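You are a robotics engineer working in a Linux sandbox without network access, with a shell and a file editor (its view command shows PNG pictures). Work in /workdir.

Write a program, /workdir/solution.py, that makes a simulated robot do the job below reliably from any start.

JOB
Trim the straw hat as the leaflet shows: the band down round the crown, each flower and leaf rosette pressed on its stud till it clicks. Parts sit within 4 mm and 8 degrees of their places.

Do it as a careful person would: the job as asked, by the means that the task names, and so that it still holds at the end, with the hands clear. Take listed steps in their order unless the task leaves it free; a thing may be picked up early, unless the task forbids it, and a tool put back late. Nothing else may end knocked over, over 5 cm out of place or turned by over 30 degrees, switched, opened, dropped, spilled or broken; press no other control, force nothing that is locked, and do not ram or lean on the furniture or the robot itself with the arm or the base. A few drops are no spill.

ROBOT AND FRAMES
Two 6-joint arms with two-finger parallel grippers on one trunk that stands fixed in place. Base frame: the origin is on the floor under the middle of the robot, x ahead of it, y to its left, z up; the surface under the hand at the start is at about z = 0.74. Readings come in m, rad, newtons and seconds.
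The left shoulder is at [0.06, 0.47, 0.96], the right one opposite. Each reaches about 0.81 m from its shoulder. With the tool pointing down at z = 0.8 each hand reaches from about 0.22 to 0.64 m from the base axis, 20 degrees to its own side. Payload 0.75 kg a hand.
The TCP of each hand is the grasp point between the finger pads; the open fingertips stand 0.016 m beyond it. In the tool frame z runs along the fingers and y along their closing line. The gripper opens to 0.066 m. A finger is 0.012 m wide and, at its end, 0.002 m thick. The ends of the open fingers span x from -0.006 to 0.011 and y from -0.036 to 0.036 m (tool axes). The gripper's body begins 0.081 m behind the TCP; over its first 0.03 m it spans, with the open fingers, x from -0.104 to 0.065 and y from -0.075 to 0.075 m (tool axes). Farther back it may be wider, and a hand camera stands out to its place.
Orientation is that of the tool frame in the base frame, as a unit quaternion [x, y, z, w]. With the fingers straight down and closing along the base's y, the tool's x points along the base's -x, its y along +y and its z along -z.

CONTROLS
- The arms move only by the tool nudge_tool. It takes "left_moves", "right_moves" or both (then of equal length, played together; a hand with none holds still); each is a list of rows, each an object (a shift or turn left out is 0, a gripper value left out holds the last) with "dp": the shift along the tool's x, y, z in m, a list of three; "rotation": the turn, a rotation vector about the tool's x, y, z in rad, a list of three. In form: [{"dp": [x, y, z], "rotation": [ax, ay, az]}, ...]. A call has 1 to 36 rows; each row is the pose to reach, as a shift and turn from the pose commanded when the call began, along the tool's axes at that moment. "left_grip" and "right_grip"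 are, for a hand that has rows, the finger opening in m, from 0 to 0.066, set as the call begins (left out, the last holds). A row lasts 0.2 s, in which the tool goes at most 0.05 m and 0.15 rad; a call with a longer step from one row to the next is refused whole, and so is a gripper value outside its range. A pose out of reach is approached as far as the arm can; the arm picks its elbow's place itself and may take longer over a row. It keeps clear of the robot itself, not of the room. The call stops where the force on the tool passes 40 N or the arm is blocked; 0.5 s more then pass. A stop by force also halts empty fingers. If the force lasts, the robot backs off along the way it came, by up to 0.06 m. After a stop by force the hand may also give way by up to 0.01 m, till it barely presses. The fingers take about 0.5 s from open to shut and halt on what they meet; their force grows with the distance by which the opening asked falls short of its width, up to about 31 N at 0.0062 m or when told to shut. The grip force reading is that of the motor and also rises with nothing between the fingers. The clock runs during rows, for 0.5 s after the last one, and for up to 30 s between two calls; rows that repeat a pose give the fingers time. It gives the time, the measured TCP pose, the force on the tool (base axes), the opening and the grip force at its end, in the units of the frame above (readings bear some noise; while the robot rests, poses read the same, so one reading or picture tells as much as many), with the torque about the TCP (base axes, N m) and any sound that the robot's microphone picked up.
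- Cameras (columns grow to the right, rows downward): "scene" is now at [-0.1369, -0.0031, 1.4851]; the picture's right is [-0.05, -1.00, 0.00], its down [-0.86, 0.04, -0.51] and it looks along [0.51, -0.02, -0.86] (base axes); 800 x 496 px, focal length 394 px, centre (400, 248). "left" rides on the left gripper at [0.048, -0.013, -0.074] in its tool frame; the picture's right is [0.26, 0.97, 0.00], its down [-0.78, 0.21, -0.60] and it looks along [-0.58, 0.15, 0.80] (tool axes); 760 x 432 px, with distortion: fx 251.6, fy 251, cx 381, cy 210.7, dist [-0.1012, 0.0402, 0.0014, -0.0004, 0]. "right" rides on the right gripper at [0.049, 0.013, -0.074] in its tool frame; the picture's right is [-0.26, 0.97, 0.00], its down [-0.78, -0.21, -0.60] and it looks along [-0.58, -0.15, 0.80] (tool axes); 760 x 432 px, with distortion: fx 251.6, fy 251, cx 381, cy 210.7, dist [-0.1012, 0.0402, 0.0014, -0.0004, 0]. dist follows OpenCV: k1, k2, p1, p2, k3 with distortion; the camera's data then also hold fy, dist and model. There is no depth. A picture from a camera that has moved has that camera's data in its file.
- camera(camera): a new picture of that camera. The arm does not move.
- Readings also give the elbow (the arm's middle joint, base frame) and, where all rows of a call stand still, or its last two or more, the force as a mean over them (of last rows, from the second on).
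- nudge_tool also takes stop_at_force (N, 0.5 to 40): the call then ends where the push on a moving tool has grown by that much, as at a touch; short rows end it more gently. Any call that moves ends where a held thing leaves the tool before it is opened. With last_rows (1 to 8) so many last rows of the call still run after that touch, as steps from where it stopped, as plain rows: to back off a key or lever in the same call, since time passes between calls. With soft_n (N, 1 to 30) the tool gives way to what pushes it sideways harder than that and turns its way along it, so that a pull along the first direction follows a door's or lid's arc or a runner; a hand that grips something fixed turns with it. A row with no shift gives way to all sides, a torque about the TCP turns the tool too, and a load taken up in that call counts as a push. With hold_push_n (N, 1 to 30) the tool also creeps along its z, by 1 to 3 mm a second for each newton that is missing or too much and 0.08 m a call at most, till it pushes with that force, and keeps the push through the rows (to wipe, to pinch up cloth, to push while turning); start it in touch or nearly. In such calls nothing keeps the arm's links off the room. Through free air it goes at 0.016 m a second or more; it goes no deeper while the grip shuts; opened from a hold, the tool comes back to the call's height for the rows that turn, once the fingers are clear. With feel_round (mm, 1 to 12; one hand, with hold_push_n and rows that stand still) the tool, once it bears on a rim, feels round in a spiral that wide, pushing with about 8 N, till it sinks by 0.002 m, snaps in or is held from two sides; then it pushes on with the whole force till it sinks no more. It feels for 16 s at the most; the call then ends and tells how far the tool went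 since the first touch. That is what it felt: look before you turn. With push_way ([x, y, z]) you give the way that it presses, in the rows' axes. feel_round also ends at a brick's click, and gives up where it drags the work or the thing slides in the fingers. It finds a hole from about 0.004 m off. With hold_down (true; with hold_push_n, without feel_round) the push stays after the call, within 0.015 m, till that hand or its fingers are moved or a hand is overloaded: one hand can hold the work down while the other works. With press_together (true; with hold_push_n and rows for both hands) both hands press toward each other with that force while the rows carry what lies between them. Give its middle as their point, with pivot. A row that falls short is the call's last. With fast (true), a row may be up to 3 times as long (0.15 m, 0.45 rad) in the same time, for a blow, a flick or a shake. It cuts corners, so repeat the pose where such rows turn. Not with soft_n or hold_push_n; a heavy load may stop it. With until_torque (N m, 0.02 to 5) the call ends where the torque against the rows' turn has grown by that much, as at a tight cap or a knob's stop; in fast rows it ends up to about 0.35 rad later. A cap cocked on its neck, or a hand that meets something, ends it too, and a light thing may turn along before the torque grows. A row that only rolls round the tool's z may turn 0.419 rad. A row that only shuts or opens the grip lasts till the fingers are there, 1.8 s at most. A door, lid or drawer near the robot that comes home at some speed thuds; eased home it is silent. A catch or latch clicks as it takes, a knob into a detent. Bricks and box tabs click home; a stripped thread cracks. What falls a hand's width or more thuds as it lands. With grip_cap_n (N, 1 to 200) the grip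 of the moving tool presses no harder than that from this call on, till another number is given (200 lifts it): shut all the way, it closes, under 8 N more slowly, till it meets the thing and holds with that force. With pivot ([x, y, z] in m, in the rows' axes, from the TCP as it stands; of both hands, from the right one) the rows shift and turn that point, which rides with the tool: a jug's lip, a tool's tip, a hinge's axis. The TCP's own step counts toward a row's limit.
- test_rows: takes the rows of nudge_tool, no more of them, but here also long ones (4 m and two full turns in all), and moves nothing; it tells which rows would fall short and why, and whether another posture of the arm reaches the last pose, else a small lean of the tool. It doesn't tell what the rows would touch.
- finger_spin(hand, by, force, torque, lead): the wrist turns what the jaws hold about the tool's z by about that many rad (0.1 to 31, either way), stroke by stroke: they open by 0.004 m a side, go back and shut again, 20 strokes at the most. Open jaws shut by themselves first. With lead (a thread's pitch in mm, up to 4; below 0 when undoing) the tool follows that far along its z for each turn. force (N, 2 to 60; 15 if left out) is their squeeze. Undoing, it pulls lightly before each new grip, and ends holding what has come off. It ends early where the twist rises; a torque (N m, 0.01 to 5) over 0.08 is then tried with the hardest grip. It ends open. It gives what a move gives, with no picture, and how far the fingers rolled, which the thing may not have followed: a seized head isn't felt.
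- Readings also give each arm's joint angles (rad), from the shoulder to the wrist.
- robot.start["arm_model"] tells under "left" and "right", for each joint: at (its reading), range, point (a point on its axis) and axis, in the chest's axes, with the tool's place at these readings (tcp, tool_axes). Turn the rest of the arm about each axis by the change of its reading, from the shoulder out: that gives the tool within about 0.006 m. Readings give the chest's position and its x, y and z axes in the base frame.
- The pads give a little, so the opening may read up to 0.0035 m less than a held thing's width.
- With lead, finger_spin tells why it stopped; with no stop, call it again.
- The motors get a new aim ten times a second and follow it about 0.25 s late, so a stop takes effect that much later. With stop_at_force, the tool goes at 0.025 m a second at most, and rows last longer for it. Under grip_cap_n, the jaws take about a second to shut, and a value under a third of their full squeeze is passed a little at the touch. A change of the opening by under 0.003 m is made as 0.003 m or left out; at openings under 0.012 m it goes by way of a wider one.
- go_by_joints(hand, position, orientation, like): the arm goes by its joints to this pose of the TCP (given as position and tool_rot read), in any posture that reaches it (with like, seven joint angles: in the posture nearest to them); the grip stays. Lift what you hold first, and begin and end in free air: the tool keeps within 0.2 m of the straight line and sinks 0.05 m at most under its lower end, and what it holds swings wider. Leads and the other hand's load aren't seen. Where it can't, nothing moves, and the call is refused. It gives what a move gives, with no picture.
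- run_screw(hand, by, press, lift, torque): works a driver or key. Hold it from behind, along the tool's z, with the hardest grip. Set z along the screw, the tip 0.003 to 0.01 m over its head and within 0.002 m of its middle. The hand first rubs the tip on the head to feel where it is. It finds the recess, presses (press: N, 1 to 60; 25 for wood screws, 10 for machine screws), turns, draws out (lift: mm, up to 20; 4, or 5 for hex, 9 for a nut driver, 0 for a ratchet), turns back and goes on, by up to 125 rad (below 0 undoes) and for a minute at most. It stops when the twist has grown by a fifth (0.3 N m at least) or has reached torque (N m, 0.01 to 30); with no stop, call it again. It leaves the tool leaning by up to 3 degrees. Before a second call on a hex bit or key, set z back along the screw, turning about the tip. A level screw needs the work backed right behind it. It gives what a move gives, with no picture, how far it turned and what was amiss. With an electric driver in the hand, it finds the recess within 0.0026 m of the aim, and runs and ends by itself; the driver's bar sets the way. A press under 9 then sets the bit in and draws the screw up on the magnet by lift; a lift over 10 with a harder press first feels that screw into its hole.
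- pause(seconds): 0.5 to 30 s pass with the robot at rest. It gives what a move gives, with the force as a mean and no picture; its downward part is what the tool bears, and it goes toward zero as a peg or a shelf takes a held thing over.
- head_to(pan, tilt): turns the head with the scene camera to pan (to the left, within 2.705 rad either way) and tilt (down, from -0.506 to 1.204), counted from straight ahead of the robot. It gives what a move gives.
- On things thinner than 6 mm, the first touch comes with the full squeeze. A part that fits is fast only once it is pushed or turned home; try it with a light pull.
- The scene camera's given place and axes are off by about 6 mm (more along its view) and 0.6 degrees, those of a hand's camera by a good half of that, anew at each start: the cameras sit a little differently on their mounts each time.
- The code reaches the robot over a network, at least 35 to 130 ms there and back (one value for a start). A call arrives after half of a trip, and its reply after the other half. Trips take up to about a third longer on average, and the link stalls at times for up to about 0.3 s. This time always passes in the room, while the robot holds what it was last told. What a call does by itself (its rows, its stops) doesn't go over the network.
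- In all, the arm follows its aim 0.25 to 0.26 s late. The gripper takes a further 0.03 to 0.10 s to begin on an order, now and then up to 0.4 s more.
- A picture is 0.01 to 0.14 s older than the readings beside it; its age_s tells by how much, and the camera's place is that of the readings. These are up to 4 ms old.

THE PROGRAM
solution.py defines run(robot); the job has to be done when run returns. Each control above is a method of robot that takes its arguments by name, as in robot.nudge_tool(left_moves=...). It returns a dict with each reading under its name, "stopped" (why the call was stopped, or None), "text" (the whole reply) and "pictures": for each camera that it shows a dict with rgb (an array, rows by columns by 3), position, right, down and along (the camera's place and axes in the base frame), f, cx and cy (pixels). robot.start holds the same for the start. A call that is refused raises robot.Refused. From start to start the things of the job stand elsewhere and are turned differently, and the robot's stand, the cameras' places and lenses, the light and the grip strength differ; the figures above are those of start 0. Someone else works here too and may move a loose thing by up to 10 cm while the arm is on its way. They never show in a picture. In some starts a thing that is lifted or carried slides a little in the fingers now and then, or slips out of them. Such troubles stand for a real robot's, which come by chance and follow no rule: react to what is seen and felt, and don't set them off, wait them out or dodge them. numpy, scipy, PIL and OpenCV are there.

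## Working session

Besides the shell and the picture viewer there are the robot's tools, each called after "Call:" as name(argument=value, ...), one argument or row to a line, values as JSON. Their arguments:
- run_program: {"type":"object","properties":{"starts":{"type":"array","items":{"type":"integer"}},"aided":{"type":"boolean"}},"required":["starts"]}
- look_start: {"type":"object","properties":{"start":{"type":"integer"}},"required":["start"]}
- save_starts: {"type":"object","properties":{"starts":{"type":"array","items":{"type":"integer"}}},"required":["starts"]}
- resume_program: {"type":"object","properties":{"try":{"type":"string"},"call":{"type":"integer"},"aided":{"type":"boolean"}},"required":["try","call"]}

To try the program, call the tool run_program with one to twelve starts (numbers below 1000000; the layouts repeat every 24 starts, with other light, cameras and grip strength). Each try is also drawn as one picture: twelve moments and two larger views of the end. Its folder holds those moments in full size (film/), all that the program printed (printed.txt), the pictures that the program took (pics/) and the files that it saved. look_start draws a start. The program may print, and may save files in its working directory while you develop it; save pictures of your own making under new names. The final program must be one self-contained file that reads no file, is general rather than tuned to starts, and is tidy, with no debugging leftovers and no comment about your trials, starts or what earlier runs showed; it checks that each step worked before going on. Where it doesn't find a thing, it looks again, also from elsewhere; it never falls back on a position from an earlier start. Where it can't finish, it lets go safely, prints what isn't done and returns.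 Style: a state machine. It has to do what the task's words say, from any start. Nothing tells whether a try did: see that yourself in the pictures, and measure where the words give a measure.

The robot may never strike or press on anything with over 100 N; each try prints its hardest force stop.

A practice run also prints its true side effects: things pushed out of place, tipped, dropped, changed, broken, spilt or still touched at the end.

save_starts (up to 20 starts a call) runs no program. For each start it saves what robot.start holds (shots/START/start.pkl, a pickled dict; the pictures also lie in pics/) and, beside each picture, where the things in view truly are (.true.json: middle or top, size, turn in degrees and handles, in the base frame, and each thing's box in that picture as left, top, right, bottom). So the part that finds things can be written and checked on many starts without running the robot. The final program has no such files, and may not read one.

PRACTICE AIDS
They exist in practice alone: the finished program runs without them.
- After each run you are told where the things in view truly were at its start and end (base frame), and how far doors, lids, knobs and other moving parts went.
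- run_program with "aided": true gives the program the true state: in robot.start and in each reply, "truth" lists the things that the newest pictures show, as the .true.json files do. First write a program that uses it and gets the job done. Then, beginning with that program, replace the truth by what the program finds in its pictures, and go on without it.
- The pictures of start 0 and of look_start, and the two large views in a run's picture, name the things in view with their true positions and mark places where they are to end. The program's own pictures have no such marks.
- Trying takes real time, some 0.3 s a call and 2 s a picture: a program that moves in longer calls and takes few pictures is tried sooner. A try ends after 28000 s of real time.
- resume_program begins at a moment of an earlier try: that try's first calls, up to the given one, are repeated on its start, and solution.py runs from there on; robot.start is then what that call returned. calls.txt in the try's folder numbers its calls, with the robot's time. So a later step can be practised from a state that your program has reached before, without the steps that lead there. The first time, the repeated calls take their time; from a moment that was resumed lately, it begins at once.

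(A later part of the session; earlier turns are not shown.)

```bash
cd /workdir; cat dev/src/a_geometry.py dev/src/d_plan.py
```

```text
"""Trims a straw hat: the band goes down round the crown, then each flower onto its stud.

The hand cameras find everything. The hat's known shape serves to correct the arms' models, and
a state machine (Job) works through the leaflet's steps and checks each of them.
"""
from collections import Counter, namedtuple
from contextlib import suppress

import cv2
import numpy as np
from scipy.ndimage import gaussian_filter1d, map_coordinates
from scipy.optimize import least_squares, minimize
from scipy.spatial.transform import Rotation

# Sizes in metres; heights count from the table top unless they name it.
TABLE = 0.74
BRIM_RADIUS, BRIM_HEIGHT = 0.150, 0.004
CROWN_RADIUS, CROWN_HEIGHT = 0.085, 0.076
HAT_PROFILE = np.array(
    [[0.148, 0.0], [0.150, 0.002], [0.148, 0.004]]
    + [[0.085 - 0.002 * u, 0.004 + 0.068 * u] for u in np.linspace(0, 1, 8)]
    + [[0.078, 0.076]])
STUD_CIRCLE, STUD_STEP = 0.120, np.pi / 6
STUD_DISC_RADIUS, STUD_DISC_HEIGHT = 0.007, 0.0044
PIN_HEIGHT, SEAT_HEIGHT = 0.011, 0.0048
FOOT_RADIUS, WIDEST, SIDE_TILT = 0.009, 0.020, 1.08
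BAND_RADIUS, BAND_HEIGHT, BAND_HOME = 0.0875, 0.032, 0.020
LEAFLET_WIDTH, LEAFLET_HEIGHT, LEAFLET_SLANT = 0.42, 0.265, 0.5
STAND_EDGE, STAND_HEIGHT, SIDE_WALL = 0.18, 0.115, -0.625

# The kinds of flower in the leaflet's order, with their studs counted from the middle one.
Kind = namedtuple("Kind", "name width height middle studs")
RED = Kind("red rose", 0.046, 0.036, 0.0225, (0,))
WHITE = Kind("white blossom", 0.039, 0.022, 0.0175, (-1, 1))
PINK = Kind("pink rose", 0.040, 0.032, 0.021, (-2, 2))
BLUE = Kind("blue anemone", 0.039, 0.022, 0.018, (-3, 3))
LEAF = Kind("leaf rosette", 0.043, 0.024, 0.017, (-4, 4))
KIND_ON = {stud: kind for kind in (RED, WHITE, PINK, BLUE, LEAF) for stud in kind.studs}

UP = np.array([0.0, 0.0, 1.0])
FINGERS_DOWN = np.diag([-1.0, 1.0, -1.0])


class Trouble(Exception):
    """A step did not work out."""


def require(condition, problem):
    if not condition:
        raise Trouble(problem)


def expm(vector):
    return Rotation.from_rotvec(vector).as_matrix()


def logm(matrix):
    return Rotation.from_matrix(matrix).as_rotvec()


def orthonormal(matrix):
    u, _, v = np.linalg.svd(matrix)
    return u @ v


def unit(vectors):
    return vectors / (np.linalg.norm(vectors, axis=-1, keepdims=True) + 1e-12)


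def wrap(angle):
    return (angle + np.pi) % (2 * np.pi) - np.pi


def heading(angle):
    return np.array([np.cos(angle), np.sin(angle), 0.0])


def bearing(vector):
    return np.arctan2(vector[1], vector[0])


def above(point, height):
    return np.array([point[0], point[1], TABLE + height])


def apart(first, second):
    """The level distance between two points."""
    return np.linalg.norm(np.asarray(first)[..., :2] - np.asarray(second)[..., :2], axis=-1)


def tool_axes(yaw, lean=0.0):
    """The tool whose camera faces along yaw, its fingers leaning that way from straight down."""
    return expm(yaw * UP) @ expm([0.0, -lean, 0.0]) @ FINGERS_DOWN


def sample(image, pixels):
    return map_coordinates(image, [pixels[..., 1], pixels[..., 0]], order=1, mode="nearest")


def stud_point(hat, index, height=STUD_DISC_HEIGHT):
    """A stud of the hat at (x, y, direction of the middle stud); index runs from -4 to 4."""
    return above(hat, height) + STUD_CIRCLE * heading(hat[2] + index * STUD_STEP)


class View:
    """A picture with its camera's axes (as columns) and place."""

    def __init__(self, picture, axes=None, place=None):
        self.picture = picture
        self.rgb = picture["rgb"]
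        if axes is None:
            axes = orthonormal(np.array([picture["right"], picture["down"], picture["along"]]).T)
            place = np.array(picture["position"], float)
        self.axes, self.place = axes, place
        self.focal = np.array([picture["f"], picture.get("fy", picture["f"])])
        self.centre = np.array([picture["cx"], picture["cy"]])
        self.distortion = np.array(picture.get("dist", np.zeros(5)), float)

    def shifted(self, change):
        """The same picture with the camera moved by change[:3] and turned by change[3:]."""
        return View(self.picture, expm(change[3:]) @ self.axes, self.place + change[:3])

    def project(self, points):
        local = (np.asarray(points) - self.place) @ self.axes
        depth = np.maximum(local[..., 2], 1e-3)
        x, y = local[..., 0] / depth, local[..., 1] / depth
        k1, k2, p1, p2, k3 = self.distortion
        r2 = np.minimum(x * x + y * y, 6.0)
        gain = 1 + r2 * (k1 + r2 * (k2 + r2 * k3))
        x, y = (x * gain + 2 * p1 * x * y + p2 * (r2 + 2 * x * x),
                y * gain + p1 * (r2 + 2 * y * y) + 2 * p2 * x * y)
        return np.stack([x, y], -1) * self.focal + self.centre

    def contains(self, pixels, margin=6):
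        size = np.array(self.rgb.shape[1::-1])
        return np.all((pixels > margin) & (pixels < size - 1 - margin), axis=-1)

    def shows(self, pixels, margin=2):
        """Whether these pixels lie in the picture and clear of the fingers."""
        inside = self.contains(pixels, margin)
        spots = np.where(inside[..., None], pixels, 0).astype(int)
        return inside & ~self.picture["fingers"][spots[..., 1], spots[..., 0]]

    def marks(self, mask):
        """A mask as 1 and -1, with 0 where the fingers cover it."""
        return np.where(self.picture["fingers"], 0.0, 2.0 * mask - 1.0)

    def tints(self, blur=1.2):
        """How much redder and how much bluer than green each pixel is, as logarithms."""
        level = np.log(cv2.GaussianBlur(self.rgb.astype(np.float32), (0, 0), blur) + 3)
        return level[..., 0] - level[..., 1], level[..., 2] - level[..., 1]

    def local_rays(self, pixels):
        if len(pixels) == 0:
            return np.zeros((0, 3))
        normal = (np.asarray(pixels, float) - self.centre) / self.focal
        normal = cv2.undistortPointsIter(normal.reshape(-1, 1, 2), np.eye(3), self.distortion,
                                         None, None, (3, 30, 1e-9)).reshape(-1, 2)
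        return unit(np.c_[normal, np.ones(len(normal))])

    def on_level(self, pixels, height):
        """Where the rays of these pixels meet the level at this height."""
        rays = self.local_rays(pixels) @ self.axes.T
        reach = (TABLE + height - self.place[2]) / np.minimum(rays[:, 2], -1e-3)
        return self.place + rays * reach[:, None]

    def plan(self, middle, half, step, image=None):
        """The level square round a point as a picture: columns along x, rows along y."""
        count = int(round(half / step))
        x, y = np.meshgrid(*[np.arange(-count, count + 1) * step] * 2)
        pixels = self.project(middle + np.dstack([x, y, np.zeros_like(x)])).astype(np.float32)
        image = self.rgb if image is None else image
        return cv2.remap(image.astype(np.float32), pixels[..., 0], pixels[..., 1], cv2.INTER_LINEAR)


# ---------------------------------------------------------------- choosing poses

def gripper_points(gap):
    """Points over the fingers, the gripper's body and its camera, in the tool frame."""
    points = []
    for back in np.linspace(0.0, 0.096, 13):
        for x in np.linspace(-0.0015 - 0.36 * back, 0.0085 + 0.21 * back, 3):
            points += [[x, side * (gap / 2 + out), 0.016 - back]
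                       for side in (-1, 1) for out in (0.0, 0.002 + 0.4 * back)]
    for xs, half_width, zs in (((-0.035, 0.028), 0.075, (-0.081, -0.11)),          # rail
                               ((0.04, 0.065), 0.03, (-0.068, -0.09)),             # camera
                               ((-0.104, -0.07, -0.04), 0.045, (-0.095, -0.14)),   # box
                               ((-0.03, 0.03), 0.035, (-0.14, -0.19))):            # wrist
        points += [[x, y, z] for x in xs for y in np.linspace(-half_width, half_width, 5) for z in zs]
    return np.array(points)


def ease(angles):
    """A posture's merit: 0 at best, less near full stretch, a straight wrist or the end of the roll."""
    return -np.sum(np.clip([(0.8 - angles[2]) / 0.55, (0.7 - angles[4]) / 0.45,
                            (abs(angles[5]) - 2.4) / 0.55], 0, None) ** 2)


Stance = namedtuple("Stance", "arm place axes merit")


def best_stance(arm, point, spots, yaws, lean, gap, clearance):
    """The best pose that puts a point of the tool on a spot, or None.

    The yaws come in order of liking, with one spot for each or one for all.
    """
    body, best = gripper_points(gap), None
    for rank, (spot, yaw) in enumerate(zip(np.broadcast_to(spots, (len(yaws), 3)), yaws)):
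        handicap = 0.5 * rank / len(yaws)
        if best is not None and best.merit > -handicap:
            break
        axes = tool_axes(yaw, lean)
        place = spot - axes @ point
        room = clearance(place + body @ axes.T)
        angles = arm.posture(place, axes) if room > 0 else None
        if angles is not None and arm.posture(above(place, TRAVEL_HEIGHT), axes) is not None:
            merit = ease(angles) + 2 * (min(room, 0.008) / 0.008 - 1) - handicap
            if best is None or merit > best.merit:
                best = Stance(arm, place, axes, merit)
    return best


def merit_of(*stances):
    return sum(-np.inf if stance is None else stance.merit for stance in stances)


def best_of(stances):
    return max(stances, key=merit_of)


def fan(middle, half, step=np.radians(10)):
    """Directions round a middle one, nearest first."""
    count = int(half / step + 1e-6)
    return middle + step * np.array(sorted(range(-count, count + 1), key=abs))


FINGERTIP = np.array([0.0035, 0.0, 0.0165])
BAND_GRIP = 0.006   # how far above the middle of the band's wall the fingertips hold it
STUD_LEANS = (0.42, 0.55, 0.32)   # at these the camera sees under a held flower
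LEANS = STUD_LEANS + (0.68, 0.15, 0.8, 0.0)


def foot_in_hand(lean):
    """Where the underside of a well held flower is in the tool frame."""
    return np.array([0.0035, 0.0, 0.010]) - tool_axes(0.0, lean).T @ (0.012 * UP)


def towed(hat, index, shift):
    """The hat's poses while one of its pins is drawn along a straight line: it trails behind."""
    pin, direction, poses = stud_point(hat, index), hat[2] + index * STUD_STEP, []
    for _ in range(16):
        pin = pin + shift / 16
        direction += np.cross(heading(direction), shift / 16)[2] / 0.23
        poses.append(np.r_[(pin - STUD_CIRCLE * heading(direction))[:2], direction - index * STUD_STEP])
    return np.array(poses)


class Table:
    """What is known of the things on the table, and where the hands can stand among them."""

    def __init__(self):
        self.hat = self.leaflet = None
        self.flowers = []

    def note(self, view):
        """Takes in the flowers that a view shows, and gives them."""
        found = [flower for flower in find_flowers(view, self.hat)
                 if flower.spot[0] > 0.1 and self.off_leaflet(flower.spot[None]) > 0]
        for flower in found:
            same = [known for known in self.flowers if apart(known.spot, flower.spot) < 0.025]
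            if all(flower.doubt < 1.2 * known.doubt for known in same):
                self.forget(flower.spot)
                self.flowers.append(flower)
        return found

    def forget(self, spot):
        self.flowers = [known for known in self.flowers if apart(known.spot, spot) >= 0.025]

    def flower_on(self, index):
        """The flower that stands on a stud, or None."""
        stud = stud_point(self.hat, index)
        return next((flower for flower in self.flowers if apart(flower.spot, stud) < 0.008), None)

    def off_leaflet(self, points):
        if self.leaflet is None:
            return np.inf
        offset, height = points[:, :2] - self.leaflet[:2], points[:, 2] - TABLE
        back, side = offset @ heading(self.leaflet[2])[:2], offset @ heading(self.leaflet[2] + np.pi / 2)[:2]
        return np.max([np.abs(side) - LEAFLET_WIDTH / 2 - 0.01, LEAFLET_SLANT * height - back,
                       height - LEAFLET_HEIGHT], 0).min()

    def clearance(self, but=None):
        """A function that tells how far points stay from all things, but for a flower at this spot."""
        posts = np.array([[*self.hat[:2], BRIM_RADIUS, -0.004], [*self.hat[:2], CROWN_RADIUS, CROWN_HEIGHT - 0.004],
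                          [*self.hat[:2], BAND_RADIUS + 0.001, BRIM_HEIGHT + BAND_HEIGHT]]
                         + [[*flower.spot[:2], flower.kind.width / 2, flower.spot[2] - TABLE + flower.kind.height]
                            for flower in self.flowers if but is None or apart(flower.spot, but) > 0.02])

        def clearance(points):
            height = points[:, 2] - TABLE
            beside = apart(points[:, None], posts) - posts[:, 2]
            return min(np.maximum(beside, height[:, None] - posts[:, 3]).min(), self.off_leaflet(points),
                       np.maximum(points[:, 0] - STAND_EDGE, height - STAND_HEIGHT).min() - 0.01,
                       points[:, 1].min() - SIDE_WALL)
        return clearance

    def hat_views(self, arm):
        """Poses from which a hand sees the hat, from different sides and at different leans."""
        home = bearing(arm.chain.shoulder[:2] - self.hat[:2])
        for aside, radius, height, lean in ((0, 0.16, 0.17, 0.05), (50, 0.17, 0.12, 0.45), (-30, 0.18, 0.12, 0.3),
                                            (-60, 0.15, 0.125, 0.1), (25, 0.13, 0.125, 0.0), (-50, 0.17, 0.115, 0.45),
                                            (0, 0.2, 0.115, 0.2), (-15, 0.15, 0.115, 0.35), (75, 0.15, 0.125, 0.2)):
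            outward = home - arm.side * np.radians(aside)
            stance = best_stance(arm, np.zeros(3), above(self.hat, height) + radius * heading(outward),
                                 fan(outward + np.pi, 0.55), lean, WIDE_OPEN, self.clearance())
            if stance is not None:
                yield stance

    def far_views(self, arm):
        """Poses from which a hand sees the part of the brim that lies behind the crown."""
        for outward in arm.side * np.radians([60, 20, -10]):
            stance = best_of(best_stance(arm, np.array([-0.03, 0.0, 0.115]), stud_point([*self.hat[:2], outward], 0),
                                         fan(outward - arm.side * np.pi / 2, 0.5), lean, WIDE_OPEN, self.clearance())
                             for lean in (0.2, 0.5))
            if stance is not None:
                yield stance

    def flower_stance(self, arm, kind, spot, lean, point=None):
        """The pose for taking a flower up from a spot, or for setting it down there."""
        return best_stance(arm, foot_in_hand(lean) if point is None else point, spot,
                           fan(bearing(spot - arm.chain.shoulder), np.pi), lean, kind.width + 0.012,
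                           self.clearance(spot))

    def stud_stance(self, arm, index, lean, point=None):
        """The pose for pressing a flower onto a stud."""
        stud = stud_point(self.hat, index, SEAT_HEIGHT)
        return best_stance(arm, foot_in_hand(lean) if point is None else point, stud,
                           fan(bearing(self.hat[:2] - stud[:2]), 1.25), lean, KIND_ON[index].width + 0.005,
                           self.clearance(stud))

    def band_stance(self, arm, band, lean):
        """The pose for holding the band by its wall, with its middle on the side that the camera sees."""
        outwards = fan(bearing(arm.chain.shoulder - band[:3]), np.pi)
        spots = [band_point(band, outward, BAND_GRIP) for outward in outwards]
        return best_stance(arm, FINGERTIP, spots, outwards + arm.side * np.pi / 2, lean, 0.03, self.clearance())

    def rim_stance(self, arm, band):
        """The pose for setting the shut fingers on the band's upper rim, near its highest point."""
        outwards = fan(bearing([-band[4], band[3]]), 2.0)
        spots = [band_point(band, outward, BAND_HEIGHT / 2 + 0.003) + 0.003 * heading(outward) for outward in outwards]
        return best_stance(arm, FINGERTIP, spots, outwards + np.pi, 0.5, 0.0, self.clearance())

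    def top_stance(self, arm, index, lean):
        """The pose for setting the shut fingers on the flower on a stud."""
        top = stud_point(self.hat, index, SEAT_HEIGHT + KIND_ON[index].height)
        return best_stance(arm, FINGERTIP, top, fan(bearing(top - arm.chain.shoulder), np.pi), lean, 0.0,
                           self.clearance(top))

    def pin_stance(self, arm, hat, index, height):
        """The pose for holding a stud's pin."""
        axes = tool_axes(hat[2] + index * STUD_STEP + np.pi)
        place = stud_point(hat, index, height) - axes @ FINGERTIP
        angles = arm.posture(place, axes)
        return None if angles is None else Stance(arm, place, axes, ease(angles))

    def best_stroke(self, arms, free_studs):
        """The pull on a pin that best brings the hat round to face the robot: (arm, stud, path) or None."""
        def cost(hat):
            return (np.sum(((hat[:2] - [0.45, -0.01]) / [0.03, 0.06]) ** 2) + (wrap(hat[2] - np.pi) / 0.3) ** 2
                    + sum(0.16 < apart(flower.spot, self.hat) and apart(flower.spot, hat) < 0.162
                          for flower in self.flowers))

        strokes = [(index, towed(self.hat, index, length * heading(way)))
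                   for index in free_studs for way in np.arange(12) * np.pi / 6 for length in (0.03, 0.06, 0.1)]
        brim = np.array([above(BRIM_RADIUS * heading(angle), 0.0) for angle in np.arange(24) * np.pi / 12])
        body, clearance = gripper_points(0.024), self.clearance()
        for index, path in sorted(strokes, key=lambda stroke: cost(stroke[1][-1])):
            if cost(path[-1]) > cost(self.hat) - 0.2:
                break
            if path[-1, 0] < min(self.hat[0], 0.37) or self.off_leaflet(brim + [*path[-1, :2], 0]) < 0.01:
                continue
            for arm in arms:
                stances = [self.pin_stance(arm, hat, index, height)
                           for hat, height in ((self.hat, 0.007), (path[-1], 0.007), (self.hat, 0.12), (path[-1], 0.12))]
                if merit_of(*stances) > -2.0 and clearance(stances[0].place + body @ stances[0].axes.T) > 0:
                    end = stances[1].place + body @ stances[1].axes.T
                    if stances[1].place[0] > STAND_EDGE + 0.07 and self.off_leaflet(end) > 0.01:
                        return arm, index, path
        return None
```

```bash
cd /workdir; cat dev/src/c_arm.py
```

```text
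# ---------------------------------------------------------------- the arms

JOINTS = [0, 1, 3, 4, 5, 6]
# Expected errors of an arm's model: joint zeros, shift of its base, shift and turn of its
# tool, tilt of its base.
MODEL_DOUBT = np.r_[np.radians([1.2, 1.0, 1.0, 3, 3, 4]), [0.007, 0.007, 0.003], [0.0008] * 3,
                    [0.004] * 3, [0.011] * 2]
STIFFNESS = np.array([250.0, 300.0, 250.0, 70.0, 80.0, 30.0])   # N m per rad
CREEP_STEP = np.array([0.001, 0.001, 0.0015, 0.003, 0.003, 0.01])   # rad per row
SHOULDER, WRIST = np.array([0, 1, 0, 0, 0, 0]), np.array([0, 0, 0, 1, 1, 0])
TRAVEL_HEIGHT, WIDE_OPEN = 0.135, 0.066


class Chain:
    """An arm's kinematics as its readings tell them."""

    def __init__(self, start, hand):
        model, chest = start["arm_model"][hand], np.array(start["chest position"])
        self.rest = np.array(model["at"])[JOINTS]
        self.limits = np.array(model["range"])[JOINTS]
        self.points = np.array(model["point"])[JOINTS] + chest
        self.ways = unit(np.array(model["axis"])[JOINTS])
        self.tcp = np.array(model["tcp"]) + chest
        self.axes = orthonormal(np.array(model["tool_axes"]).T)
        self.shoulder = self.points[1]
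        self.hand_length = (self.tcp - self.points[4]) @ self.axes[:, 2]

    def forward(self, angles):
        """The tool's place, axes and Jacobian."""
        turn, shift, points, ways = np.eye(3), np.zeros(3), [], []
        for point, way, step in zip(self.points, self.ways,
                                    expm(self.ways * (angles - self.rest)[:, None])):
            points.append(turn @ point + shift)
            ways.append(turn @ way)
            shift = shift + turn @ (point - step @ point)
            turn = turn @ step
        place, ways = turn @ self.tcp + shift, np.array(ways)
        return place, turn @ self.axes, np.vstack([np.cross(ways, place - np.array(points)).T, ways.T])

    def inverse(self, place, axes, angles):
        """The joint angles for a pose, near the given ones; None where it is out of reach."""
        angles = np.array(angles, float)
        for _ in range(40):
            at, turned, jacobian = self.forward(angles)
            error = np.r_[place - at, logm(axes @ turned.T)]
            if np.abs(error).max() < 1e-6:
                return angles
            step = np.linalg.solve(jacobian.T @ jacobian + 1e-6 * np.eye(6), jacobian.T @ error)
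            angles += step * min(1.0, 0.4 / np.abs(step).max())
            angles[2] = max(angles[2], 0.03)
        return None

    def corrected(self, angles, errors):
        """The tool's true pose at these readings, and how it changes with the model's errors."""
        place, axes, jacobian = self.forward(angles + errors[:6])
        tilt = expm(np.r_[errors[15:], 0.0])
        place, axes = tilt @ (place - self.shoulder), tilt @ axes
        slope = np.zeros((6, 17))
        slope[:, :6], slope[:3, 6:9], slope[:3, 9:12], slope[3:, 12:15] = jacobian, np.eye(3), axes, axes
        slope[:, 15:] = np.c_[np.cross(np.eye(3)[:2], place), np.eye(3)[:2]].T
        return place + self.shoulder + errors[6:9] + axes @ errors[9:12], axes @ expm(errors[12:15]), slope

    def readings_for(self, place, axes, errors, near):
        """The joint readings at which the tool truly has this pose; None out of reach."""
        axes = axes @ expm(-errors[12:15])
        untilt = expm(np.r_[-errors[15:], 0.0])
        place = untilt @ (place - self.shoulder - errors[6:9] - axes @ errors[9:12]) + self.shoulder
        angles = self.inverse(place, untilt @ axes, near + errors[:6])
        return None if angles is None else angles - errors[:6]

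    def lag(self, angles):
        """How far each joint sags from its command, and how far friction holds it back."""
        _, axes, jacobian = self.forward(angles)
        lever = -(jacobian[2] + np.cross(jacobian[3:].T, -0.1 * axes[:, 2])[:, 2])
        sag = lever * np.radians([0.0, 2.4, 1.1, 4.0, 4.0, 0.0])
        friction = np.radians([0.2, 0.15, 0.35, 0.15, 0.15, 0.1])
        friction[1] += np.radians(1.45) * abs(lever[1])
        return sag, friction


class Arm:
    """One arm with its gripper and camera. Poses given to it and by it are true ones."""

    def __init__(self, robot, hand):
        self.robot, self.hand = robot, hand
        self.side = 1 if hand == "left" else -1
        self.chain = Chain(robot.start, hand)
        self.errors = np.zeros(len(MODEL_DOUBT))
        self.clicks = 0
        self.take(robot.start)
        self.command = self.angles - self.chain.lag(self.angles)[0]
        self.extra_sag = np.zeros(6)
        self.adrift = True
        self.mount = self.given_mount = self.gains = None

    # ---- readings

    def take(self, reply):
        def reading(name):
            return np.array(reply[f"{self.hand}_{name}"], float)
        self.reply = reply
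        self.listen(reply)
        self.read_pose = reading("position"), Rotation.from_quat(reading("tool_rot")).as_matrix()
        self.angles = reading("joint angles")[JOINTS]
        self.gap, self.force = float(reading("finger_gap")), reading("force")
        place, axes, jacobian = self.chain.forward(self.angles)
        weights = np.repeat([1 / 0.0002, 1 / 0.0008], 3)
        error = np.r_[self.read_pose[0] - place, logm(self.read_pose[1] @ axes.T)] * weights
        slope = jacobian * weights[:, None]
        self.angles += np.linalg.solve(slope.T @ slope + np.eye(6) / 0.0008 ** 2, slope.T @ error)

    def listen(self, reply):
        self.clicks += "snap" in reply.get("text", "")

    def pose(self):
        return self.chain.corrected(self.angles, self.errors)[:2]

    def locate(self, point):
        """Where a point of the tool frame is."""
        place, axes = self.pose()
        return place + axes @ point

    def slope(self, point):
        """How a point of the tool frame moves with each joint."""
        _, axes, jacobian = self.chain.forward(self.angles + self.errors[:6])
        return jacobian[:3] + np.cross(jacobian[3:].T, axes @ point).T

    def angles_for(self, place, axes, near=None):
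        return self.chain.readings_for(place, axes, self.errors, self.angles if near is None else near)

    def posture(self, place, axes):
        """The joint angles for a pose with the elbow up and the wrist bent; None if there are none."""
        wrist = place - self.chain.hand_length * axes[:, 2] - self.chain.shoulder
        if np.linalg.norm(wrist) > 0.615:
            return None
        swing = bearing(wrist)
        guess = np.array([swing, 0.6, 1.1, 0.0, 1.3, wrap(swing - bearing(-axes[:, 0]))])
        guess[[0, 5]] *= -self.side
        angles = self.angles_for(place, axes, guess)
        if angles is None or angles[2] < 0.25 or angles[4] < 0.2 or abs(angles[3]) > 2.0:
            return None
        angles[5] = wrap(angles[5])
        low, high = self.chain.limits.T
        return angles if np.all((angles > low + 0.07) & (angles < high - 0.07)) else None

    # ---- moving

    def send(self, commands, grip=None, **options):
        """Plays commands, given as joint angles, as rows. Tells whether they all ran."""
        steps, previous = [], self.command
        for command in commands:
            (start, frame, _), (end, axes, _) = self.chain.forward(previous), self.chain.forward(command)
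            count = int(1 + max(np.linalg.norm(end - start) / 0.04, np.linalg.norm(logm(frame.T @ axes)) / 0.125))
            steps += [previous + (command - previous) * (n + 1) / count for n in range(count)]
            previous = command
        if grip is not None:
            options[f"{self.hand}_grip"] = float(np.clip(grip, 0.0, WIDE_OPEN))
        for first in range(0, len(steps), 36):
            origin, frame, _ = self.chain.forward(self.command)
            poses = [self.chain.forward(step) for step in steps[first:first + 36]]
            options[f"{self.hand}_moves"] = [
                {"dp": (frame.T @ (place - origin)).tolist(), "rotation": logm(frame.T @ axes).tolist()}
                for place, axes, _ in poses]
            self.take(self.robot.nudge_tool(**options))
            self.command = steps[first:first + 36][-1]
            if self.reply["stopped"] or np.abs(self.play()[0]).max() > 0.2:
                self.command, self.adrift = self.angles, True
                return False
        return True

    def anchor(self):
        """Makes sure of the commanded pose, which rows count from, by naming it in full."""
        self.extra_sag[:] = 0.0
        command = self.led(self.angles, np.zeros(6))
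        place, axes, _ = self.chain.forward(command)
        self.take(self.robot.go_by_joints(hand=self.hand, position=place.tolist(),
                                          orientation=Rotation.from_matrix(axes).as_quat().tolist(),
                                          like=np.insert(self.angles, 2, 0.0).tolist()))
        self.command, self.adrift = command, False

    def led(self, angles, way):
        """The command that brings the joints to these angles when they move this way (-1 to 1)."""
        sag, friction = self.chain.lag(angles)
        return angles - sag - self.extra_sag + way * friction

    def swing(self, target, grip=None):
        """Turns all joints evenly to these angles."""
        count = int(2 + np.max(np.abs(target - self.angles) / [0.06, 0.06, 0.08, 0.14, 0.12, 0.2]))
        shares = (1 - np.cos(np.pi * np.arange(1, count + 1) / count)) / 2
        way = 0.6 * np.clip((target - self.angles) / 0.02, -1, 1)
        commands = [self.led(self.angles + (target - self.angles) * share, way) for share in shares]
        return self.send(commands + commands[-1:], grip)

    def follow(self, poses, grip=None, **options):
        """Goes through poses that lie close together, leading each joint by its sag and friction."""
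        angles, commands = self.angles, []
        for place, axes in poses:
            previous, angles = angles, self.angles_for(place, axes, angles)
            if angles is None:
                return False
            commands.append(self.led(angles, 0.9 * np.clip((angles - previous) / 0.001, -1, 1)))
        return self.send(commands + commands[-1:], grip, **options)

    def move(self, place, axes=None, grip=None, step=0.02, **options):
        """Goes along the straight line to a pose and slows down near it."""
        origin, frame = self.pose()
        turn = np.zeros(3) if axes is None else logm(frame.T @ axes)
        count = int(2 + 1.5 * max(np.linalg.norm(place - origin) / step, np.linalg.norm(turn) / 0.1))
        shares = np.sin(np.pi / 2 * np.arange(1, count + 1) / count)
        return self.follow([(origin + (place - origin) * share, frame @ expm(turn * share))
                            for share in shares], grip, **options)

    def play(self):
        """How far each joint's command leads it, and how far it must lead to turn it."""
        sag, friction = self.chain.lag(self.angles)
        return self.command + sag + self.extra_sag - self.angles, friction

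    def creep(self, change, free=True):
        """Turns joints slowly by a little, after taking up the play of their friction.

        In free air it learns from the joints that turned how far they sag.
        """
        before, way = self.angles, np.sign(change)
        lead, friction = self.play()
        start = self.command + way * np.clip(0.7 * friction - lead * way, 0, None)
        count = int(1 + min(np.max(np.abs(change) / CREEP_STEP), 20))
        commands = [start + change * n / count for n in range(1, count + 1)]
        done = self.send(commands + commands[-1:])
        if done and free and abs(self.force[2]) < 8:
            turned = (self.angles - before) * way > 0.0005
            excess = turned * np.clip(self.play()[0] - way * friction, -0.006, 0.006)
            self.extra_sag = np.clip(self.extra_sag - 0.3 * excess, -0.012, 0.012)
        return done

    def relax(self):
        """Takes the push out of the joints where they stand."""
        command = self.led(self.angles, np.zeros(6))
        count = int(1 + min(np.max(np.abs(command - self.command)) / 0.02, 6))
        return self.send([self.command + (command - self.command) * n / count for n in range(1, count + 1)])

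    def settle(self, place, axes, tolerance=0.0012):
        """Works the tool onto a pose nearby, against the joints' friction, unless it meets something."""
        target = self.angles_for(place, axes)
        for _ in range(6):
            at, turned = self.pose()
            there = np.linalg.norm(place - at) < tolerance and np.linalg.norm(logm(axes @ turned.T)) < 0.015
            if there or target is None or self.force[2] > 13:
                break
            change = np.clip(target - self.angles, -10 * CREEP_STEP, 10 * CREEP_STEP)
            if not self.creep(np.where(np.abs(change) > CREEP_STEP * 0.8, change, 0.0)):
                break
        if self.force[2] > 13:
            self.relax()

    def grip(self, opening, rows=4):
        return self.send([self.command] * rows, opening)

    # ---- seeing

    def find_mount(self):
        """Measures how the camera sits on the gripper, and its colour cast, over the bare table."""
        fits = []
        for x, y in ((0.35, 0.42), (0.42, 0.34), (0.3, 0.3), (0.45, 0.45), (0.36, 0.22)):
            self.travel(above([x, self.side * y], 0.23), FINGERS_DOWN, grip=WIDE_OPEN)
            view = View(self.robot.camera(camera=self.hand)["pictures"][self.hand])
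            place, axes = self.read_pose
            self.gains = colour_gains(view)
            self.given_mount = View(view.picture, axes.T @ view.axes, axes.T @ (view.place - place))
            fits.append(fit_camera_mount(self.given_mount, self.gap))
            self.mount, share = max(fits, key=lambda fit: fit[1])
            if share > 0.85:
                break
        require(share > 0.6, f"the {self.hand} camera does not show its fingers clearly")

    def look(self):
        reply = self.robot.camera(camera=self.hand)
        self.listen(reply)
        picture = reply["pictures"][self.hand]
        given = View(picture)
        axes = given.axes @ self.given_mount.axes.T
        angles = self.chain.inverse(given.place - axes @ self.given_mount.place, axes, self.angles)
        if angles is not None:
            self.angles = angles
        return self.view(dict(picture, rgb=picture["rgb"] * self.gains, arm=self, angles=self.angles,
                              fingers=finger_mask(self.mount, self.gap)))

    def view(self, picture):
        """One of this arm's pictures, placed by the model as it is now."""
        place, axes, _ = self.chain.corrected(picture["angles"], self.errors)
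        return View(picture, axes @ self.mount.axes, place + axes @ self.mount.place)

    # ---- going places

    def rise(self):
        if self.pose()[0][2] < TABLE + TRAVEL_HEIGHT - 0.015:
            self.move(above(self.pose()[0], TRAVEL_HEIGHT))

    def travel(self, place, axes, grip=None):
        """Goes up, across and down to a pose, drawn in on the way to pass what stands far out."""
        self.rise()
        if self.adrift:
            self.anchor()
        target = self.posture(above(place, max(TRAVEL_HEIGHT, place[2] - TABLE)), axes)
        require(target is not None, "a pose is out of reach")
        middle, turned, _ = self.chain.forward((self.angles + target) / 2)
        outward = (middle - self.chain.shoulder) * [1, 1, 0]
        stops = [target]
        if abs(target[0] - self.angles[0]) > 0.2 and np.linalg.norm(outward) > 0.5:
            height = max(TRAVEL_HEIGHT + 0.02, middle[2] - TABLE)
            stops.insert(0, self.posture(above(self.chain.shoulder + 0.48 * unit(outward), height),
                                         tool_axes(bearing(-turned[:, 0]))))
        require(all(self.swing(stop, grip) for stop in stops if stop is not None) and self.move(place, axes),
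                f"the {self.hand} arm was stopped on its way")

    def park(self):
        place = np.array([0.35, self.side * 0.5, TABLE + 0.23])
        if np.linalg.norm(self.pose()[0] - place) > 0.05 or self.adrift:
            self.travel(place, FINGERS_DOWN, grip=WIDE_OPEN)

    # ---- touching

    def wrist_turns(self, point, target):
        """The turns of shoulder, forearm and wrist that bring a point of the tool to a target."""
        change = np.zeros(6)
        change[[1, 3, 4]] = np.linalg.solve(self.slope(point)[:, [1, 3, 4]], target - self.locate(point))
        return change

    def aim(self, point, target):
        """Sets the wrist so that the shoulder alone will carry a point of the tool through a target."""
        for _ in range(6):
            change = self.wrist_turns(point, target) * WRIST
            change[np.linalg.norm(self.slope(point), axis=0) * np.abs(change) < 0.0003] = 0.0
            if np.linalg.norm(self.slope(point) @ change) < 0.0007:
                break
            self.creep(0.85 * change)

    def push(self, point):
        """The force with which the shoulder bears down on a point of the tool, beyond its friction."""
        lever = -self.slope(point)[2, 1]
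        lead, friction = self.play()
        return (lead[1] * np.sign(lever) - friction[1]) * STIFFNESS[1] / abs(lever)

    def touch_down(self, point, target, depth):
        """Takes a point of the tool through a target below it and on down, until it rests on something."""
        clicks = self.clicks
        self.creep(self.wrist_turns(point, target + 0.007 * UP))
        self.creep(self.wrist_turns(point, target + 0.0035 * UP))
        self.aim(point, target)
        for _ in range(int(8 + depth / 0.001)):
            at = self.locate(point)
            change = self.wrist_turns(point, at - 0.0015 * UP) * SHOULDER
            if at[2] < target[2] - 0.002:
                change += 0.7 * self.wrist_turns(point, above(target, at[2] - TABLE)) * WRIST
            if (not self.creep(change, free=False) or self.push(point) > 4.5 or self.clicks > clicks
                    or self.locate(point)[2] < target[2] - depth):
                break

    def press(self, point, force):
        """Bears down on a point of the tool, by up to this force, until something clicks."""
        clicks = self.clicks
        for _ in range(int(force / 2.0)):
            change = self.slope(point).T @ (-2.0 * UP) / STIFFNESS
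            if (not self.send([self.command + change * share for share in (0.5, 1, 1)])
                    or self.clicks > clicks or np.linalg.norm(self.force) > 34):
                break


Sighting = namedtuple("Sighting", "arm angles offset axes weight")


def sighting(view, hat, doubt, free_studs=()):
    """The pose of a hand camera, counted from the hat's middle, as the hat shows it; or None."""
    fit = fit_hat(view, hat, doubt, free_studs)
    if fit is None:
        return None
    placed, information = fit
    noise = np.diag(np.repeat([0.0003, 0.0015], 3) ** 2)
    return Sighting(view.picture["arm"], view.picture["angles"], placed.place - above(hat, 0.0), placed.axes,
                    np.linalg.inv(np.linalg.inv(information + np.eye(6)) + noise))


def calibrate(arms, sightings, hat):
    """Refits the arms' models and the hat's middle to the sightings. Gives those that agree."""
    size = len(MODEL_DOUBT)
    prior = np.diag(1 / np.r_[MODEL_DOUBT, MODEL_DOUBT, 1.0, 1.0] ** 2)
    for limit in (np.inf, 400, 40, 40):
        curvature, pull, agreeing = prior.copy(), -prior @ np.r_[arms[0].errors, arms[1].errors, 0, 0], []
        for seen in sightings:
            arm, first = seen.arm, size * arms.index(seen.arm)
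            place, axes, own = arm.chain.corrected(seen.angles, arm.errors)
            lever = axes @ arm.mount.place
            own[:3] += np.cross(own[3:].T, lever).T
            slope = np.zeros((6, 2 * size + 2))
            slope[:, first:first + size], slope[:2, -2:] = own, -np.eye(2)
            error = np.r_[above(hat, 0.0) + seen.offset - place - lever, logm(seen.axes @ (axes @ arm.mount.axes).T)]
            misfit = error @ seen.weight @ error / limit
            agreeing += [seen] * bool(misfit < 1)
            curvature += slope.T @ seen.weight @ slope / (1 + misfit ** 2)
            pull += slope.T @ seen.weight @ error / (1 + misfit ** 2)
        change = np.linalg.solve(curvature, pull)
        for arm, part in zip(arms, change[:-2].reshape(2, size)):
            arm.errors = arm.errors + part
        hat[:2] += change[-2:]
    return agreeing
```

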